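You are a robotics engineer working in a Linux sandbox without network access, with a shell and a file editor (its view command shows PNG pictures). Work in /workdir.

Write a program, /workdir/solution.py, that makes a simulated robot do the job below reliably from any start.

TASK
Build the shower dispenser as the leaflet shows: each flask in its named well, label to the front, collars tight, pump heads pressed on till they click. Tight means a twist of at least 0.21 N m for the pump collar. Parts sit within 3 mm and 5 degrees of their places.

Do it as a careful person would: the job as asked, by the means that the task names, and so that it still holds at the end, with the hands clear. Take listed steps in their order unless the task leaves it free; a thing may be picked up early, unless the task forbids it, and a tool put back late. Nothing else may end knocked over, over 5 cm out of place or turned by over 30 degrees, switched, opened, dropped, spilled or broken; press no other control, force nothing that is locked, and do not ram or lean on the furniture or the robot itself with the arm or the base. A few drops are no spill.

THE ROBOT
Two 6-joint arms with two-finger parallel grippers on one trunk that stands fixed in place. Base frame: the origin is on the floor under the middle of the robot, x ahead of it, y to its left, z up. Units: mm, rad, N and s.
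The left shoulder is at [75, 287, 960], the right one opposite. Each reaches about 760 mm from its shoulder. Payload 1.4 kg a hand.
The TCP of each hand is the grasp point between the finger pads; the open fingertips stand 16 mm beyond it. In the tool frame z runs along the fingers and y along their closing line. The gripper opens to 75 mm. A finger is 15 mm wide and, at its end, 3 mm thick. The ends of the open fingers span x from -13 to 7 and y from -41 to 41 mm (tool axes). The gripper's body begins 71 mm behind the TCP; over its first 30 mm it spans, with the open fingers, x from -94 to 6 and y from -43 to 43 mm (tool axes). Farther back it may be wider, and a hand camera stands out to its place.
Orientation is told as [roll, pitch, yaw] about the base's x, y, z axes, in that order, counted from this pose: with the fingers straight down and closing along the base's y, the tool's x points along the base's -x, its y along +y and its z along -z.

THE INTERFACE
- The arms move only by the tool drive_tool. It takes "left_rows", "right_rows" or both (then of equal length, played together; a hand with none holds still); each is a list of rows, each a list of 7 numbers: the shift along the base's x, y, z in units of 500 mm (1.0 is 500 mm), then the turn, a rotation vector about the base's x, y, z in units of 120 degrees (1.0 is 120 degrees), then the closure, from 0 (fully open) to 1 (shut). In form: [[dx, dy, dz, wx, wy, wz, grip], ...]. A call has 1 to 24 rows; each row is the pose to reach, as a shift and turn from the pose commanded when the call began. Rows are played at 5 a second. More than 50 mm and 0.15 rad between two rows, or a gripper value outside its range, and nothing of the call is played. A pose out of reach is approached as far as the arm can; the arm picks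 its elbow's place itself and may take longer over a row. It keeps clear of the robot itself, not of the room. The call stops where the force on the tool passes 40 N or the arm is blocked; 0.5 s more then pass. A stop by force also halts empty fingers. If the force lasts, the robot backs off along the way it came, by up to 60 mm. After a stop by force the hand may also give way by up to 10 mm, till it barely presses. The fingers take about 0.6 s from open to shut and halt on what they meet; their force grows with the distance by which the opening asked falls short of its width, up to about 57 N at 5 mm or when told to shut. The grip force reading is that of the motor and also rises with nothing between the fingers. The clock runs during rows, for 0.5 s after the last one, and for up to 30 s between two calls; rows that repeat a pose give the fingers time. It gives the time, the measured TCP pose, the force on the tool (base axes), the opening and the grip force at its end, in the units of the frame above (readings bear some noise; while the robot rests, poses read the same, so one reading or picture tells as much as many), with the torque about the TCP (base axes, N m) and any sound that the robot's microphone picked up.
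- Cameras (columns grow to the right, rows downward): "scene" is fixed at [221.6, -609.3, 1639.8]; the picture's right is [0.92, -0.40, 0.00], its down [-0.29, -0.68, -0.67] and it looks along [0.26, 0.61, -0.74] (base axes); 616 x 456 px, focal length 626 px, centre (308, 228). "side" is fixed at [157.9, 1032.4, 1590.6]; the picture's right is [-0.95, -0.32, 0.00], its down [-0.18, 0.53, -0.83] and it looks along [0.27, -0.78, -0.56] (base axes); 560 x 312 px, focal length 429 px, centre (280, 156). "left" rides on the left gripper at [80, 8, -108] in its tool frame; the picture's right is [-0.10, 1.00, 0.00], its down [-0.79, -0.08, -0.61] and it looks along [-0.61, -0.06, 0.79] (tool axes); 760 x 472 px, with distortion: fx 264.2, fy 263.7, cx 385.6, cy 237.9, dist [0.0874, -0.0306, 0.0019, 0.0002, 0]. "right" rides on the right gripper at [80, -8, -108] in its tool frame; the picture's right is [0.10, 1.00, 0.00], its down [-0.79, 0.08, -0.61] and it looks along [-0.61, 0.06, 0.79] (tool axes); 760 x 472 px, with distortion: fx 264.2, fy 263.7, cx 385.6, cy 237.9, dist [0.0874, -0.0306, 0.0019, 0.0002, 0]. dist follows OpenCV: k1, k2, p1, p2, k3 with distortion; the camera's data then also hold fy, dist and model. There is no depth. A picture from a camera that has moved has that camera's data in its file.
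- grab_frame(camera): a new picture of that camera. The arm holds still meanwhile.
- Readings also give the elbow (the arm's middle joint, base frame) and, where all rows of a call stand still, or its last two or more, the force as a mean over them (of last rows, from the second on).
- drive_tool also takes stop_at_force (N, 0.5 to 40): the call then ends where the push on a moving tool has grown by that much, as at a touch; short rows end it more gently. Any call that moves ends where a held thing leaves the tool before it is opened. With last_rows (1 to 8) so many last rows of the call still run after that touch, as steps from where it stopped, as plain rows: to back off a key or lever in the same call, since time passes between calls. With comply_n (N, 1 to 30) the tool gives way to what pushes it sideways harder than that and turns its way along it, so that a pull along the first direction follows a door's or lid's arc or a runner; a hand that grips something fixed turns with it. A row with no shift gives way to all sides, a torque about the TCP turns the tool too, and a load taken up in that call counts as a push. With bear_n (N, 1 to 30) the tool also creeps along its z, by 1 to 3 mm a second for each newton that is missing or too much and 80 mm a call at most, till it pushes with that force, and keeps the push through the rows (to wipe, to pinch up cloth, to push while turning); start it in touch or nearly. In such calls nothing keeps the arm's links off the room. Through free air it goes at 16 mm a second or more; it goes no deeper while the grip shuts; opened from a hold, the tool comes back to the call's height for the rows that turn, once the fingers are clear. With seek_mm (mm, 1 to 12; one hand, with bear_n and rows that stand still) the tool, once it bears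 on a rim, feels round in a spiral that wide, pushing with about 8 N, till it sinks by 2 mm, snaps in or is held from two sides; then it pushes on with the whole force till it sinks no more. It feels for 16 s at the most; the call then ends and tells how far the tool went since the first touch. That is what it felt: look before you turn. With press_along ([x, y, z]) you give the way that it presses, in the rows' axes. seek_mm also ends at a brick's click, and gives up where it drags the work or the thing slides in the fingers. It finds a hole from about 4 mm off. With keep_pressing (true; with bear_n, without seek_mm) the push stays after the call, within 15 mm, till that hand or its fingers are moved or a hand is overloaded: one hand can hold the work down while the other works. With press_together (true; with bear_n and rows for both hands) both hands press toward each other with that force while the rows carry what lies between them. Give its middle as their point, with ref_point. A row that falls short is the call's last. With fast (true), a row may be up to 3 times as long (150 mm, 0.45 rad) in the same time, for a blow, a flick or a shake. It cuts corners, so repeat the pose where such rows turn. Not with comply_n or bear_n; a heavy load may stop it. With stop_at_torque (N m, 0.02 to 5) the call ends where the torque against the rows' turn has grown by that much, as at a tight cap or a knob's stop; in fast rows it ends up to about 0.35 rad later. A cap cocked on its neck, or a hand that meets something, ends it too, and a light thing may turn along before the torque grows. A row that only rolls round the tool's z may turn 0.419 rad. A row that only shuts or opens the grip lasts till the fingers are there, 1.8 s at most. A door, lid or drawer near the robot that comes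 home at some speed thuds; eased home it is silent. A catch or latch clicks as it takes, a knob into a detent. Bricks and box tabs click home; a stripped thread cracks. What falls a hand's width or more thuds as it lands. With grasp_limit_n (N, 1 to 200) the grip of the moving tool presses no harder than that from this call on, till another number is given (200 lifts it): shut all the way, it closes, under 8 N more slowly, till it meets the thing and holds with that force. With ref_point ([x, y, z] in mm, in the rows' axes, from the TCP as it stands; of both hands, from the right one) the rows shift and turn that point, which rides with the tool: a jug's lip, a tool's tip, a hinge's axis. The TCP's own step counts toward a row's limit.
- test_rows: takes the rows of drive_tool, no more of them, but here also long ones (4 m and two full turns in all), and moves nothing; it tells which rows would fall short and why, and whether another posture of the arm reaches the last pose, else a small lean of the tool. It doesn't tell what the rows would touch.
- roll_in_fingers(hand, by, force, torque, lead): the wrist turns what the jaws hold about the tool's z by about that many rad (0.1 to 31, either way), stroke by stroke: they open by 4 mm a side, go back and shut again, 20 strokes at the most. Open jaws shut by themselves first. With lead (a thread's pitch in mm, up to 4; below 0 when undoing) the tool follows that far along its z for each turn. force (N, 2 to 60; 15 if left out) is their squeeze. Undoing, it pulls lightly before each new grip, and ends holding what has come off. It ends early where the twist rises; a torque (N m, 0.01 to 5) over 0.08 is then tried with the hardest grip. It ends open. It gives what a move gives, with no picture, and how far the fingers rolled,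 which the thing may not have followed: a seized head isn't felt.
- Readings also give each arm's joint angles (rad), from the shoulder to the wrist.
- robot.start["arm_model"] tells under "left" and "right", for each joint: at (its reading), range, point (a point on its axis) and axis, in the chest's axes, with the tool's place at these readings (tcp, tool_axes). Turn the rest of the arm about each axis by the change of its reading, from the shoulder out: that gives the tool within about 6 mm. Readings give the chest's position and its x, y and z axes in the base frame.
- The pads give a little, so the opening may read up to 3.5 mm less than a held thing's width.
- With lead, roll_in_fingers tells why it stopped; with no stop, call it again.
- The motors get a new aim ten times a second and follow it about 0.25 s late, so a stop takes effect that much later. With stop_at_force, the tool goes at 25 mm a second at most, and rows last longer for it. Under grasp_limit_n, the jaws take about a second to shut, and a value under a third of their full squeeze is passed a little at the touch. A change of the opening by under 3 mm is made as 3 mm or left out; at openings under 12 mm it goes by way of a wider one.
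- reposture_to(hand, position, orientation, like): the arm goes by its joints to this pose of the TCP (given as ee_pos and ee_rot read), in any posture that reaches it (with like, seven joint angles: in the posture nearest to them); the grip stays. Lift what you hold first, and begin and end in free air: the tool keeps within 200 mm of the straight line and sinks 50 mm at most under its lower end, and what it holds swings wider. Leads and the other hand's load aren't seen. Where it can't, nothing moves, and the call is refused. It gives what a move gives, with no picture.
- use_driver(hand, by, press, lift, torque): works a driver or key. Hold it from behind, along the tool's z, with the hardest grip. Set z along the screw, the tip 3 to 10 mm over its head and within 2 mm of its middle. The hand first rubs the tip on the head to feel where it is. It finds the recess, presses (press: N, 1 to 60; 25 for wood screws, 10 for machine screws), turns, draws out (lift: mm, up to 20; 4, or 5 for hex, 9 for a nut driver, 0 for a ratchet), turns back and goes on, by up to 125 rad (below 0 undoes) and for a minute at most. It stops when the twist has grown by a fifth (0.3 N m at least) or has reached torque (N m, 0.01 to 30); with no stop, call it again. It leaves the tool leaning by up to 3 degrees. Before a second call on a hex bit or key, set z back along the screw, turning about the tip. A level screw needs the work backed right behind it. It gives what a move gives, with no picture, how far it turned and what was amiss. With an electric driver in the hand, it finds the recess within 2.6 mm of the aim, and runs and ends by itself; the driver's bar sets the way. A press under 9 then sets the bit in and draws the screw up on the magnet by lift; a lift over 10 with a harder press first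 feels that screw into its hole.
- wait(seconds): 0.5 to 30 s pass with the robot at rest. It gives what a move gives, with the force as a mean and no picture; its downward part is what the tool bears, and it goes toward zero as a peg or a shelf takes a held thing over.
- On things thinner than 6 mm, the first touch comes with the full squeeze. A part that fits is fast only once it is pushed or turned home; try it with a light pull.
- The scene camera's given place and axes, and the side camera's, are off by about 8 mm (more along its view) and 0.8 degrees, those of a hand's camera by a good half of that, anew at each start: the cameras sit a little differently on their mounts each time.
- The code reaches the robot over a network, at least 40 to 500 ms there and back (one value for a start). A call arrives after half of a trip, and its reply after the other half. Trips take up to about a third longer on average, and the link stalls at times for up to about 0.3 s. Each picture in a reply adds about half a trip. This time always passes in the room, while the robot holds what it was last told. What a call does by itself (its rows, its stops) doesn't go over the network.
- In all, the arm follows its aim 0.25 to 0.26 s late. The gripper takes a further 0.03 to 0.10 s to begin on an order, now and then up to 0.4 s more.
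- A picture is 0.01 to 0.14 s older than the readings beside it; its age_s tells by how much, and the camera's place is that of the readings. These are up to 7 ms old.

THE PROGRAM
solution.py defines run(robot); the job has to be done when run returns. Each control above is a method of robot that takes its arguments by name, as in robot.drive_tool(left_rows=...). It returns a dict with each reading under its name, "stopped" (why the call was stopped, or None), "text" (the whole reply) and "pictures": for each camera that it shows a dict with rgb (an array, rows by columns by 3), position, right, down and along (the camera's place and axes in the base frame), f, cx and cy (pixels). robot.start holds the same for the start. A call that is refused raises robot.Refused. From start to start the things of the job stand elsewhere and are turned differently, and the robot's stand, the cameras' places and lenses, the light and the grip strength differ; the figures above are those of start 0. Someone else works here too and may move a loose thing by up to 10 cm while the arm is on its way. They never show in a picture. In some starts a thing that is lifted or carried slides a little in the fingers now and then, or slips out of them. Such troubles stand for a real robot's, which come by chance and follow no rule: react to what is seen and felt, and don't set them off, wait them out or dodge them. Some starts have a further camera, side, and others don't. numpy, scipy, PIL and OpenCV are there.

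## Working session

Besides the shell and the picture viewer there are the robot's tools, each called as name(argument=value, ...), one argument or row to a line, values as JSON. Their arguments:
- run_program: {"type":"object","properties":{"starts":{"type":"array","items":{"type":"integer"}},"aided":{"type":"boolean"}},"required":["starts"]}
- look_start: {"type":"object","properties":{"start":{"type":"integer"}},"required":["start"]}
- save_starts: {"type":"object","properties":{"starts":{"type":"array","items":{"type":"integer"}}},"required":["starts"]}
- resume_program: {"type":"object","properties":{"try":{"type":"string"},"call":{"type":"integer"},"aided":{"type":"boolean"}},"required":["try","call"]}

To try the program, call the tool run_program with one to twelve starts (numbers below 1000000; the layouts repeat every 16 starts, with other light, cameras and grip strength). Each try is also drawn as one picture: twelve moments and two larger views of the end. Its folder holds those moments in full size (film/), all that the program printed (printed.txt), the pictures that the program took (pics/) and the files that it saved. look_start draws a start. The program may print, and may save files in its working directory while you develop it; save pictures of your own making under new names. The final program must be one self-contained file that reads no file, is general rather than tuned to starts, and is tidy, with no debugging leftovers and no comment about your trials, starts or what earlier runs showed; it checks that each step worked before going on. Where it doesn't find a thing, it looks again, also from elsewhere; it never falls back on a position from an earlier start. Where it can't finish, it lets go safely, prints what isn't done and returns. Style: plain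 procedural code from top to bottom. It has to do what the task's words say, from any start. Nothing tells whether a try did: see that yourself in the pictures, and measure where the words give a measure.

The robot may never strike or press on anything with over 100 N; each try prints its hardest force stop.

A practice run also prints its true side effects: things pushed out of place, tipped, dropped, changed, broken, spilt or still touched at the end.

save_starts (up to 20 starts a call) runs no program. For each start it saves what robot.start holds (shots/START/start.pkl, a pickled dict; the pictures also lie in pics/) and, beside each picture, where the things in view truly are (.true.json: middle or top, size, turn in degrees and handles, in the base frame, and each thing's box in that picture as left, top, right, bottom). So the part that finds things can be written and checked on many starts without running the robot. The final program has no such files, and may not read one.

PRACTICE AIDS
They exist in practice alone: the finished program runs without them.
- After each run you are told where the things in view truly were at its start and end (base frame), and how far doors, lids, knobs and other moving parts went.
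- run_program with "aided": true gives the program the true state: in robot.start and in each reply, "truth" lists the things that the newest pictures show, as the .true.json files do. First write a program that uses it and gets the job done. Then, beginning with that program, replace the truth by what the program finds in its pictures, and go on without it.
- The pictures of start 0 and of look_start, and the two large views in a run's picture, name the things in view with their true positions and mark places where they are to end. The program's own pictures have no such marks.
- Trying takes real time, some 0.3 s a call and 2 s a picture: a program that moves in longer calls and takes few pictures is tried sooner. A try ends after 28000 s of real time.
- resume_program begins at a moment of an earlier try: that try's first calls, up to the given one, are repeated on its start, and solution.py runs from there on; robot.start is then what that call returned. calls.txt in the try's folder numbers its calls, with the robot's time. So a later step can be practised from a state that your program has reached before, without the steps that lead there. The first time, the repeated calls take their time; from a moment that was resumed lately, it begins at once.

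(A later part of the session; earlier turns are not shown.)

View /workdir/start0/pics/000_scene.png

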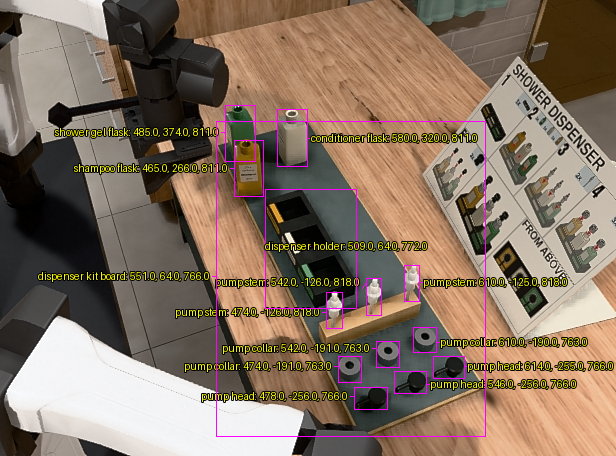

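```bash
cd /workdir/dev; grep -n "CHECKPOINT" ../runs/011_start10/log.txt | ./lg | tr '\n' ';'; echo; grep -E "STROKE|STOP|stroke" ../runs/011_start10/log.txt | ./lg | cut -c1-150 | head -60
```

```text
37:[8] CHECKPOINT fit the shampoo flask call 8;82:[36] CHECKPOINT fit the shampoo flask call 36;120:[57] CHECKPOINT fit the shower gel flask call 57;164:[82] CHECKPOINT fit the shower gel flask call 82;213:[111] CHECKPOINT fit the shampoo stem call 111;249:[137] CHECKPOINT fit the conditioner stem call 137;289:[167] CHECKPOINT fit the shower gel stem call 167;323:[191] CHECKPOINT fit the shampoo collar call 191;359:[217] CHECKPOINT fit the conditioner collar call 217;398:[244] CHECKPOINT fit the shower gel collar call 244;472:[296] CHECKPOINT fit the shower gel collar call 296;493:[311] CHECKPOINT tighten the shampoo collar call 311;599:[388] CHECKPOINT tighten the conditioner collar call 388;694:[457] CHECKPOINT tighten the shower gel collar call 457;838:[557] CHECKPOINT fit the shampoo head call 557;888:[588] CHECKPOINT fit the shampoo head call 588;934:[619] CHECKPOINT fit the conditioner head call 619;988:[652] CHECKPOINT fit the shower gel head call 652;996:[655] CHECKPOINT fit the shower gel head call 655;1057:[694] CHECKPOINT end call 694;
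[311] stroke ((59.63291871460362),'left',15,35,-85)
[320] STROKE 120.87 25 [([-41.2,80.5,130],29,0),([-41.2,80.5,67],0,0)]
[326] STROKE 120.51 25 [([-40.2,80.5,129],-90,0),([-40.2,80.5,67],-2,0)]
[331] STROKE 119.51 25 [([-40.2,80.5,128],151,0),([-40.2,80.5,67],-2,0)]
[336] STROKE 118.84 25 [([-40.2,80.5,127],32,0),([-40.2,80.5,67],-2,0)]
[341] STROKE 118.14 25 [([-40.2,80.5,126],-86,0),([-40.2,80.5,67],-2,0)]
[347] STROKE 116.86 25 [([-40.2,80.5,125],154,0),([-40.2,80.5,67],-2,0)]
[353] STROKE 115.96 25 [([-40.2,80.5,124],36,0),([-40.2,80.5,67],-2,0)]
[359] STROKE 114.91 25 [([-40.2,80.5,123],-83,0),([-40.2,80.5,67],-2,0)]
[364] STROKE 113.45 25 [([-40.2,80.5,122],158,0),([-40.2,80.5,67],-2,0)]
[370] STROKE 113.21 25 [([-40.2,81.5,121],40,0),([-40.2,81.5,67],0,0)]
[373] STOP @8: LEFT-TOOL [0.5 0.08 0.7 0.01 -0.07 -0.01]
[376] STROKE 113.4 25 [([-39.2,81.4,121],26,0),([-39.2,81.4,67],0,0)]
[379] STOP @5: TORQUE [-1 0.13 -0.6 -0 -0.02 0]
[382] STROKE 112.47 25 [([-40.2,80.5,121],21,0),([-40.2,80.5,67],-1,0)]
[385] STOP @9: LEFT-TOOL [-0.85 1.53 -0.2 -0.03 0.02 -0.07]
[388] stroke ((34.747906230645235),'left',20,25,-90)
[395] STROKE 119.39 25 [([-40,-0.6,130],7,0),([-40,-0.6,67],0,0)]
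[401] STROKE 118.46 25 [([-41,0.4,129],-105,0),([-41,0.4,67],0,0)]
[407] STROKE 118.81 25 [([-40,0.4,128],141,0),([-40,0.4,67],-2,0)]
[412] STROKE 117.42 25 [([-40,0.4,127],26,0),([-40,0.4,67],-2,0)]
[419] STROKE 116.59 25 [([-40,0.4,126],-89,0),([-40,0.4,67],-2,0)]
[425] STROKE 115.92 25 [([-40,0.4,125],157,0),([-40,0.4,67],-2,0)]
[430] STROKE 115.02 25 [([-40,0.4,124],42,0),([-40,0.4,67],-2,0)]
[435] STROKE 114.06 25 [([-40,0.4,123],-72,0),([-40,0.4,67],-2,0)]
[440] STROKE 113.16 25 [([-40,0.4,122],174,0),([-40,0.4,67],-2,0)]
[446] STROKE 113.61 25 [([-40,0.4,122],59,0),([-40,0.4,67],-2,0)]
[448] STOP @12: TORQUE [1.76 -1.45 -0.3 0.03 -0.01 -0.11]
[451] STROKE 112.02 25 [([-40,0.4,121],4,0),([-40,0.4,67],2,0)]
[454] STOP @9: LEFT-TOOL [-1.1 0.03 -0.5 -0.02 -0.04 -0.01]
[457] stroke ((4.6201245954211485),'right',25,80,-25)
[465] STROKE 119.47 25 [([-38.8,-79.7,130],-27,0),([-38.8,-79.7,67],0,0)]
[471] STROKE 118.59 25 [([-39.8,-79.7,129],-133,0),([-39.8,-79.7,67],-1,0)]
[477] STROKE 117.72 25 [([-39.8,-79.7,128],122,0),([-39.8,-79.7,67],-2,0)]
[483] STROKE 118.33 25 [([-39.8,-79.7,127],17,0),([-39.8,-79.7,67],-2,0)]
[489] STROKE 117.29 25 [([-39.8,-79.7,127],-88,0),([-39.8,-79.7,67],-2,0)]
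[495] STROKE 116.54 25 [([-39.8,-79.7,126],167,0),([-39.8,-79.7,67],-2,0)]
[501] STROKE 115.89 25 [([-39.8,-79.7,125],63,0),([-39.8,-79.7,67],-2,0)]
[507] STROKE 115.3 25 [([-39.8,-79.7,124],-42,0),([-39.8,-79.7,67],-2,0)]
[513] STROKE 114.89 25 [([-39.8,-79.7,123],-147,0),([-39.8,-79.7,67],-2,0)]
[519] STROKE 113.54 25 [([-39.8,-79.7,122],108,0),([-39.8,-79.7,67],-2,0)]
[525] STROKE 112.97 25 [([-39.8,-79.7,121],3,0),([-39.8,-79.7,67],-2,0)]
[528] STOP @8: TORQUE [-1.22 -0.76 2.3 0.03 0.05 -0.04]
[531] STROKE 112.67 25 [([-39.8,-79.7,121],-31,0),([-39.8,-79.7,67],1,0)]
[533] STOP @5: TORQUE [1.44 1.46 0.1 -0.04 -0.02 0]
[536] STROKE 112.8 25 [([-40.8,-79.6,121],-33,0),([-40.8,-79.6,67],-1,0)]
[538] STOP @3: TORQUE [-3.75 -1.59 0.4 0.03 0.02 -0.02]
[541] STROKE 112.68 25 [([-39.8,-79.7,121],-34,0),([-39.8,-79.7,67],2,0)]
[543] STOP @3: TORQUE [-3.94 -1.38 -0.8 -0.02 -0.04 -0.06]
[546] STROKE 112.88 25 [([-39.8,-79.7,121],-36,0),([-39.8,-79.7,67],2,0)]
[548] STOP @3: TORQUE [-3.06 -1.81 0.5 0.04 -0.07 -0.12]
[551] STROKE 112.5 25 [([-40.8,-79.6,121],-36,0),([-40.8,-79.6,67],2,0)]
[554] STOP @3: TORQUE [-4.06 -2.08 -0.4 0.02 -0.05 -0.08]
```

```bash
cd /workdir/dev; ./seg 011_start10 513 540 | cut -c1-170; echo; ./seg 011_start10 557 590 | cut -c1-170
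```

```text
[513] fit#85 collar [124] dx [0.1 -0.4 0.5 0 0 0] -> [-40.5 -82 114.9 -0.7 -0.1 -0.3] 0.39
[513] STROKE 114.89 25 [([-39.8,-79.7,123],-147,0),([-39.8,-79.7,67],-2,0)]
[514] r 1 [-40.4 -76.9 137.8] 80.1 24.8 lag [-3.9 0.7 -1.1 -0.4] F [-3.7,-1.4,0.1] Tz -0.02 w 42.6 0 
[515] r 1 [-40.4 -76.4 137.2] 80 24.8 lag [-3.9 1.2 -1.7 -0.4] F [-2.6,-0.7,0.1] Tz 0.02 w 33 21 
[516] r 17 [-38.7 -79.2 135] -25 25.2 lag [0.3 2.6 0.4 -0.1] F [-2,-3.3,-0.1] Tz 0.06 w 33 20 
[517] r 1 [-40.5 -80 134.7] -25 24.9 lag [-1.5 1.7 0.1 0] F [-2.2,-0.9,-0.1] Tz -0.01 w 43 0 
[518] r 16 [-43.3 -76.2 135.6] 79.7 25.2 lag [-3.8 0.7 -1 -0.3] F [-3.2,-1.7,-0.2] Tz 0 w 43 0 
[519] fit#86 collar [125] dx [0.1 -0.2 -0.5 0 -0 0] -> [-40.4 -82.2 113.5 -0.7 -0.1 -0.3] 0.42
[519] STROKE 113.54 25 [([-39.8,-79.7,122],108,0),([-39.8,-79.7,67],-2,0)]
[520] r 1 [-39 -76.9 137.1] 80 25 lag [-3.3 0.9 0 -0.4] F [-3.1,-1.3,-0.8] Tz -0.02 w 43 0 
[521] r 1 [-39.1 -76.9 136.7] 79.9 24.8 lag [-3.4 0.9 -0.5 -0.4] F [2.5,1.6,3.2] Tz 0 w 32.9 21 
[522] r 16 [-38.1 -79.6 135.8] -24.8 25.8 lag [0.9 2.2 2.7 0.1] F [4.3,2.8,4.5] Tz 0.07 w 33 21 
[523] r 1 [-37.9 -80.2 135] -24.8 25.9 lag [1.2 1.6 1.9 0.2] F [1.8,1.6,-0.2] Tz -0.02 w 43 0 
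[524] r 16 [-42.2 -75.5 134.1] 79.8 25 lag [-2.8 1.5 -1.2 -0.2] F [-2.6,-1.8,-1.4] Tz -0.03 w 43 0 
[525] fit#87 collar [126] dx [-0 0 0.3 0 -0 -0] -> [-40.4 -82.2 113 -0.7 -0.1 -0.3] 0.43
[525] STROKE 112.97 25 [([-39.8,-79.7,121],3,0),([-39.8,-79.7,67],-2,0)]
[526] r 1 [-39.7 -77.2 136.1] 79.8 25 lag [-3 1.3 -0.7 -0.4] F [0.6,1.2,0.3] Tz -0.03 w 43 0 
[527] r 1 [-40.4 -77.4 134.8] 80.1 25 lag [-3.7 1.1 -2 -0.2] F [-4.9,-1.7,-1.2] Tz 0 w 33.2 21 
[528] r 16 [-39.8 -76 134.4] 41.3 25.5 lag [2 6.3 2.5 66.3] F [-1.2,-0.8,2.3] Tz -0.04 w 33.2 26 @8: TORQUE
[528] STOP @8: TORQUE [-1.22 -0.76 2.3 0.03 0.05 -0.04]
[529] r 1 [-39.3 -76.5 134.5] 41.3 25.5 lag [0.5 -0.4 0.1 0.1] F [-0.9,-0.2,0.1] Tz -0.02 w 43.2 0 
[530] r 6 [-39.1 -76.8 135.2] 79.9 25.4 lag [0.4 0.3 -0 -0] F [-3.3,-1.4,-2.1] Tz 0.01 w 43.2 0 
[531] fit#88 collar [127] dx [0.1 -0.1 0 0 0 0] -> [-40.3 -82.3 112.7 -0.7 -0.1 -0.3] 0.46
[531] STROKE 112.67 25 [([-39.8,-79.7,121],-31,0),([-39.8,-79.7,67],1,0)]
[532] r 1 [-39.2 -76.5 135] 80.2 25.1 lag [-0 0.5 -0.3 0.2] F [-4,-2.3,0.8] Tz -0.01 w 33.4 21 
[533] r 16 [-39.2 -76 134.4] 58 25.6 lag [2.7 6.6 2.7 83.1] F [1.4,1.5,0.1] Tz 0 w 32 26 @5: TORQUE
[533] STOP @5: TORQUE [1.44 1.46 0.1 -0.04 -0.02 0]
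[534] r 1 [-39.4 -76.2 134] 57.8 25.5 lag [-0.2 -0.2 -0.4 -0.2] F [1,-1.3,-1] Tz 0.01 w 43 0 
[535] r 4 [-38.5 -77.4 135.9] 79.3 25 lag [1 -0.3 0.8 -0.7] F [-2.8,-1.6,-1] Tz -0.01 w 43 0 
[536] fit#89 collar [128] dx [-0.3 0.1 0.3 0 -0 -0] -> [-40.6 -82.2 112.8 -0.7 -0.1 -0.3] 0.47
[536] STROKE 112.8 25 [([-40.8,-79.6,121],-33,0),([-40.8,-79.6,67],-1,0)]
[537] r 1 [-39.1 -77.6 134.8] 79.6 24.7 lag [0.5 -0.5 -0.3 -0.4] F [5.3,1.5,0] Tz 0 w 33.2 26 
[538] r 16 [-39.4 -76.9 134.2] 72.6 24.8 lag [2.8 6.3 2.2 97.6] F [-3.7,-1.7,0.4] Tz -0.02 w 33.2 26 @3: TORQUE
[538] STOP @3: TORQUE [-3.75 -1.59 0.4 0.03 0.02 -0.02]
[539] r 1 [-39.3 -76.6 134.2] 72.5 24.8 lag [0.1 0.3 0 -0] F [-0.7,0.2,0.6] Tz -0.01 w 43.2 0 
[540] r 2 [-38.9 -76.7 136.5] 79.6 24.8 lag [0.6 0.4 1.2 -0.4] F [-3.1,-1.4,-0.3] Tz 0.01 w 43.2 0 

[557] r 5 [-76.8 -100.2 167.9] 29.8 25.1 lag [-0.2 0.5 0.8 0.3] F [2.8,1.7,0.2] Tz 0.01 w 43.2 0 
[557] CHECKPOINT fit the shampoo head call 557
[557] grip shampoo head 37.62
[557] TAKE head right 30 50
[558] r 8 [-30.8 -342.1 58.9] 29.5 49.9 lag [0.4 0.1 1.6 0.1] F [0.2,0.5,1.5] Tz -0.06 w 43.2 0 
[559] r 1 [-31.2 -341.9 58.6] 29.4 49.8 lag [0 0.2 1.3 0] F [-0.2,0,0.8] Tz 0.02 w 46.2 0 
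[560] fit#93 head [132] dx [0.2 0.4 -0 -0 0 0.7] -> [5.8 -320.4 -0 0 0 0.3] 0.59
[561] r 4 [-2.5 -325.3 30.5] 30.5 50.1 lag [0.9 0.7 0.7 0.2] F [-1.5,-0.6,0.5] Tz 0.02 w 46.2 0 
[562] fit#94 head [133] dx [-1 -0.6 -0.1 -0 -0 0.3] -> [4.8 -321 -0.1 -0 0 0.6] 0.46
[563] r 1 [0.3 -323.5 27] 30.6 50.1 lag [0.3 0.5 1.8 0.2] F [-3.1,-0.5,-0.1] Tz 0.01 w 46.2 0 
[564] r 1 [0.2 -322.7 25.1] 30.7 50.1 lag [-0.4 1 1.1 0.3] F [-0.5,-1.1,0.4] Tz 0 w 46.2 0 
[565] r 1 [1.5 -322.9 25.5] 30.7 50.2 lag [0.9 0.9 1.5 0.3] F [-1.4,0,2] Tz -0.02 w 26.6 53 
[566] r 7 [1.4 -323.7 75.8] 30.5 50 lag [-0 -0.9 0.3 -0.1] F [-1.2,0.1,-0.8] Tz -0.02 w 26.6 53 
[566] watch left [-41 80.58 178] -65.77 15 260 36
[567] l 6 [-34.3 237.5 245.4] -29.8 54.9 lag [-2.2 1.2 -3.8 0.2] F [-1.7,0,-0.9] Tz -0.02 w 43.3 0 
[568] l 1 [-33.9 237.1 246.5] -29.8 55 lag [-1.8 0.8 -2.8 0.2] F [-1.4,0.2,-0.2] Tz 0.02 w 75 0 
[569] r 18 [-48.1 81.4 196.6] 29.3 50.6 lag [-3.9 1.6 1.4 -0.1] F [-2.6,-2.9,-1.5] Tz 0.01 w 26.6 53 
[571] fit#95 head [134,135] dx [0.8 0.7 -0.3 0.4 -0.8 -0.7] -> [-44 84 171 -1.4 -0.3 -1.2] 0.45
[572] r 1 [-44.7 77.9 196.4] 30 49.4 lag [-3.9 1.3 2 -0] F [-1.1,-1.6,-1.5] Tz -0.03 w 26.6 53 
[574] fit#96 head [136,137] dx [-0.4 -0.2 0 -0.2 0.4 0.8] -> [-41.4 80.1 170.1 0.4 0.2 0] 0.45
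[575] r 1 [-43.7 76.8 188.9] 29.6 49.1 lag [-2.9 -0.2 2 0.4] F [0.8,0.6,0.6] Tz 0.03 w 26.6 53 
[576] r 1 [-44 78 185.6] 29.3 49.7 lag [-2.4 -0.5 -1.3 0.6] F [2,2.1,-0.3] Tz 0.02 w 26.6 53 
[577] r 1 [-42.6 79.3 191.8] 29 50.3 lag [-0.5 0.5 1.7 0.4] F [-1.6,-1.8,0.1] Tz 0.02 w 26.6 53 
[578] r 1 [-44 77.7 188.1] 29.1 49.7 lag [0.1 -0.1 1 0.4] F [1.7,2.7,0.6] Tz -0.01 w 26.6 53 
[579] r 2 [-44.1 78.8 183.1] 29.2 50 lag [0.4 0.3 4.3 0.4] F [-2,-1.4,1.4] Tz -0.01 w 26.6 53 
[580] r 1 [-44.4 77.7 181.9] 29.3 49.6 lag [3.9 2.7 6.4 -0] F [-2.5,-2.9,0.7] Tz 0 w 26.6 53 
[582] fit#97 head [138,139] dx [0.1 0 -0.1 0.2 -0.5 -4.6] -> [-40.1 79.7 156.4 -0.6 -0 -5.4] 0.51
[582] LEFT 2.4 [([-51.2,80.8,170],-2,0)]
[583] r 8 [-43.4 76.2 173] 33.5 49.5 lag [18.3 14.7 30.7 -0.5] F [-2,-0.5,10.9] Tz -0.03 w 26.6 53 
[583] PRESS 8 [0 0 0] [([-51.2,80.8,164],3,0)]
[584] r 7 [-46.3 76.1 169.3] 34 48.8 lag [31.7 27.7 46.8 -0.5] F [0.1,-1.6,14.6] Tz -0.03 w 26.6 54 
[584] PRESS 15 [-1.21 -0.26 1.74] [([-51.2,79.8,163],3,0)]
[585] r 7 [-48.2 74 161.3] 33.7 47.9 lag [45.4 44.4 58.3 -0.6] F [0.1,-0.6,19.2] Tz 0.02 w 26.6 53 ['heard: snap']
[585] PRESS 21 [-1.18 -1.23 1.5] [([-51.2,79.8,159],3,0)]
[586] r 7 [-50 72.4 154.3] 33.6 47.4 lag [59.5 59.7 67 -0.7] F [3.6,2.8,21.9] Tz 0.01 w 26.6 52 
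[586] PRESS 26 [-1.13 -1.59 0.42] [([-52.3,78.9,159],2,0)]
[587] r 5 [-49.9 71.5 152.1] 33.6 47.1 lag [66.8 66.4 73.8 -0.7] F [0.9,1.3,26.7] Tz 0.01 w 26.6 53 
[587] PRESS 29 [1.08 0.03 -2.04] [([-52.3,78.9,159],2,0)]
[588] r 5 [-38.3 80.9 171.2] 33.2 52.2 lag [85.3 82.2 99.5 -1.2] F [-4.1,-2.6,7.5] Tz -0.02 w 26.6 53 @1: the arm was blocked
[588] TROUBLE the right hand stopped short (@1: the arm was blocked)
[588] CHECKPOINT fit the shampoo head call 588
[588] watch left [-41 80.58 178] -61.24 15 260 36
[589] l 1 [-44 235.4 248.1] -25.4 54.9 lag [-2 0.7 -2.9 0.1] F [1.5,-0.2,-0.1] Tz -0.01 w 75 0
[590] r 1 [-47.1 74.6 182.5] 33.7 47.2 lag [-3.2 -3.9 -13.3 0] F [-1.3,-0.9,-2.4] Tz -0.01 w 26.6 53
```

```bash
cd /workdir/dev; grep -n -E "CHECKPOINT|thud|TROUBLE" ../runs/011_start4/log.txt | ./lg | cut -c1-200; ./seg 011_start4 164 200 | cut -c1-170; cat ../runs/011_start4/printed.txt | tail -5; ls ../runs/011_start4
```

```text
42:[8] CHECKPOINT fit the shampoo flask call 8
80:[31] CHECKPOINT fit the shampoo flask call 31
121:[57] CHECKPOINT fit the shampoo flask call 57
159:[79] CHECKPOINT fit the shampoo stem call 79
196:[106] CHECKPOINT fit the conditioner stem call 106
230:[130] CHECKPOINT fit the shower gel stem call 130
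264:[154] CHECKPOINT fit the shampoo collar call 154
279:[164] r 15 [-136.3 -18.9 187.8] 29.2 55.4 lag [-90.6 -98.1 -4.3 -0.3] F [0.7,0.2,0.3] Tz -0.05 w 7.9 0 @10: LEFT-TOOL ['heard: thud,thud']
280:[164] TROUBLE the right hand stopped short (@10: LEFT-TOOL)
281:[164] CHECKPOINT fit the shampoo collar call 164
286:[167] TROUBLE the collar slipped out of the fingers
287:[167] CHECKPOINT fit the shampoo collar call 167
334:[195] CHECKPOINT fit the conditioner collar call 195
341:[198] TROUBLE the collar is no longer its place
342:[198] CHECKPOINT fit the conditioner collar call 198
392:[227] CHECKPOINT fit the shower gel collar call 227
399:[230] TROUBLE the collar is no longer its place
400:[230] CHECKPOINT fit the shower gel collar call 230
447:[247] TROUBLE a collar is nowhere to be seen
448:[247] CHECKPOINT fit the shower gel collar call 247
493:[263] TROUBLE a collar is nowhere to be seen
496:[265] CHECKPOINT end call 265
[164] r 15 [-136.3 -18.9 187.8] 29.2 55.4 lag [-90.6 -98.1 -4.3 -0.3] F [0.7,0.2,0.3] Tz -0.05 w 7.9 0 @10: LEFT-TOOL ['heard: thud,thud']
[164] TROUBLE the right hand stopped short (@10: LEFT-TOOL)
[164] CHECKPOINT fit the shampoo collar call 164
[164] watch left [-40.41 79.86 163] -65.48 25 260 36
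[165] r 4 [-45.3 76.4 190.5] 29.5 55.3 lag [-0.4 -0 0.8 -0.1] F [-3.1,-3,-0.7] Tz -0.04 w 0 45 
[167] TROUBLE the collar slipped out of the fingers
[167] CHECKPOINT fit the shampoo collar call 167
[168] r 1 [-46.5 77 188.8] 29.5 55.1 lag [-1.3 -0.3 -0.6 -0.2] F [-0.2,0.8,0.2] Tz 0 w 74.9 0 
[168] watch right [-10 -275 30] 10 42 300 0
[169] r 15 [-109.3 -286.3 172.4] 10 28.3 lag [0.8 -0.4 -0.1 -0.2] F [0.7,-0.4,-0.6] Tz -0.04 w 74.9 0 
[172] fit#30 head [50,51,52] dx [0.1 -0.2 0 -0 0 0.2] -> [88.1 -330.6 0.1 -0 -0 -104.6] 0.66
[172] fit#31 head [50,51,52] dx [-0 -0 0 0 0 0] -> [-66.7 -335.6 0 0 0 104.5] 0.61
[172] fit#32 head [50,51,52] dx [-0 -0.1 0 -0 0 -0.3] -> [5.5 -320.6 0 0 0 0.1] 0.62
[172] fit#33 collar [50,51,52] dx [0.2 -0.2 0 0 -0 -0.1] -> [58.4 -255.4 0.1 -0 -0 -4.6] 0.62
[172] fit#34 collar [50,51,52] dx [-0.1 0.1 0 0 -0 -0] -> [-9.9 -255.4 0.1 -0 -0 -0.3] 0.68
[172] fit#35 rack [50,51,52] dx [0.1 -0 0 0 -0 -0] -> [-9.7 -190 0 -0 -0 0] 0.7
[172] search collar [(-9.9,-255.4,1,0.57),(58.4,-255.4,-3,0.54),(4.9,-319.9,5,0.31),(-65.6,-336.7,3,0.31),(87.2,-337.6,3,0.31)]
[172] STOCK [('head',88,-331,-105,''),('head',-67,-336,105,''),('head',6,-321,0,''),('collar',58,-255,-5,''),('collar',-10,-255,0,''),('collar',-10,-255,1,'')]
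[172] grip shampoo collar 32.9
[172] TAKE collar right 15 55
[173] r 4 [-56.6 -267.1 50.5] 15.3 54.8 lag [-0.7 0 1.8 0.1] F [-1.3,0.3,1.8] Tz 0.01 w 74.9 0 
[174] r 1 [-56.7 -266.7 49.2] 15.2 54.7 lag [-0.8 0.4 0.5 0] F [0.4,0,0.8] Tz -0.03 w 51.2 0 
[175] fit#36 collar [53] dx [-1 0 -0 0 0 -0] -> [-10.8 -255.4 0 -0 -0 0.6] 0.48
[176] r 4 [-22 -259 24.7] 15 55 lag [0 0 0.4 0] F [-0.3,0.5,0.8] Tz 0.03 w 51.2 0 
[177] fit#37 collar [54] dx [-0.5 -0.4 -0 -0 0 0] -> [-11.3 -255.8 -0 0 0 0.6] 0.47
[178] r 1 [-17.6 -257.5 20.2] 15.1 55 lag [-0.7 -0.1 0.3 0.1] F [-1.1,-0.6,0.8] Tz 0.01 w 51.2 0 
[179] r 1 [-16.8 -257.6 21.1] 15 55.1 lag [0.2 -0.2 1.2 0] F [0.3,0,0.3] Tz -0.02 w 33.3 28 
[180] r 7 [-17.6 -258.2 69.8] 15 54.9 lag [-0.9 -0.6 -1.2 -0] F [-0.4,-0.1,-2] Tz -0.03 w 33.3 27 
[180] watch left [-40.41 79.86 163] -65.36 15 260 36
[181] l 2 [-32.1 235.4 232.6] -29.1 54.6 lag [0.6 1.2 -0.6 0.2] F [2.2,-0.2,1.5] Tz 0 w 74.9 0 
[182] r 17 [-45.9 77.4 192.7] 29.5 55.4 lag [-1.1 0.1 0.8 -0.2] F [-2.7,-4.1,-0.8] Tz -0.01 w 33.3 28 
[184] fit#38 collar [55,56] dx [1.6 1.2 -0.5 -0.8 0.9 0] -> [-40.7 82.3 170.8 0.5 1 -0.3] 0.58
[185] r 1 [-47.6 75.3 181.8] 29.6 55.8 lag [-1.5 -0 -1.8 -0.2] F [3.3,3.3,-0.3] Tz 0.03 w 33.3 28 
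[186] r 1 [-46.4 74.9 184.4] 29.7 56.6 lag [-0.7 -0.4 -1.9 -0.1] F [2,1.5,-0.4] Tz 0.03 w 33.3 28 
[187] r 4 [-47.7 75.2 167] 29.7 56.8 lag [-1.3 -0.6 0.7 -0] F [-0.8,-0.1,0.2] Tz 0 w 33.3 28 
[188] r 3 [-47.3 75.8 150.9] 29.7 56.3 lag [-1.4 -0.2 0.3 0.1] F [-1.8,-2.1,-0.4] Tz 0.01 w 33.3 28 
[189] r 2 [-47.3 75.8 141.2] 29.7 56.3 lag [-1.5 0.2 1 0.3] F [-0.8,-0.8,1] Tz 0.02 w 33 28 
[190] r 2 [-48.1 76.2 141.1] 29.8 56.5 lag [3.5 4.7 8.6 -0.1] F [1.4,0.9,3.6] Tz 0.02 w 33 27 
[190] LEFT 0.66 [([-39.2,80.4,130],14,1)]
[191] r 2 [-48.3 76.9 142.1] 29.8 56.9 lag [-0.2 0.7 1 0] F [1.5,0.9,0.8] Tz -0.01 w 33 28 
[192] r 1 [-48.7 76.8 141.8] 29.9 56.6 lag [-0.6 0.6 0.7 0.1] F [0.2,-1.5,-0.7] Tz 0.02 w 45.2 0 
[193] r 5 [-84.9 55.6 167.5] 30 56.4 lag [-0.2 -0.2 -1.8 0.1] F [1.8,1.4,-0.2] Tz 0 w 45.2 0 
[195] fit#39 collar [57,58] dx [1.4 0.7 -1 -1.4 -0.4 -0] -> [-39.9 82.3 119.7 -0.8 0.9 -0.2] 0.46
[195] SITS collar [0.46 2.43 0.71 -0.93 -0.78 0.19] [([-38.2,81.4,130],14,0)]
[195] CHECKPOINT fit the conditioner collar call 195
[195] grip conditioner collar 37.13
[195] TAKE collar right 15 45
[196] r 16 [-47.4 -265.2 59.7] 14.5 45.3 lag [-0.9 -0.1 1 -0.3] F [-0.5,0.1,1.6] Tz 0 w 45.2 0 
[197] r 1 [-47.7 -264.8 59.5] 14.9 45.3 lag [-1.2 0.3 0.8 0] F [0.1,-0.8,-0.4] Tz 0.03 w 51.2 0 
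[198] fit#40 collar [59] dx [-4.9 -3.6 -0 0 -0 0] -> [-14.7 -258.9 0 -0 -0 -0.3] 0.15
[198] TROUBLE the collar is no longer its place
[198] CHECKPOINT fit the conditioner collar call 198
[198] watch right [-10 -275 30] 10 42 300 0
[199] r 4 [-111.6 -286.3 171.2] 10.1 27.9 lag [-1 -0.1 -0.3 0.1] F [1.4,1.6,-0.4] Tz 0.05 w 51.2 0 
[200] r 1 [-111.1 -286.8 171.6] 10.2 27.9 lag [-0.5 -0.6 0.1 0.3] F [-0.5,0.7,-1.1] Tz -0.02 w 74.9 0 
Stopped, as a collar is nowhere to be seen. Not done: fit the shower gel collar; tighten the shampoo collar; tighten the conditioner collar; tighten the shower gel collar; fit the shampoo head; fit the conditioner head; fit the shower gel head.
calls.txt
cp_106.pkl
cp_130.pkl
cp_154.pkl
cp_164.pkl
cp_167.pkl
cp_195.pkl
cp_198.pkl
cp_227.pkl
cp_230.pkl
cp_247.pkl
cp_265.pkl
cp_31.pkl
cp_57.pkl
cp_79.pkl
cp_8.pkl
film
film.png
fits.pkl
log.txt
p
pics
printed.txt
rec.pkl
solution.py
```

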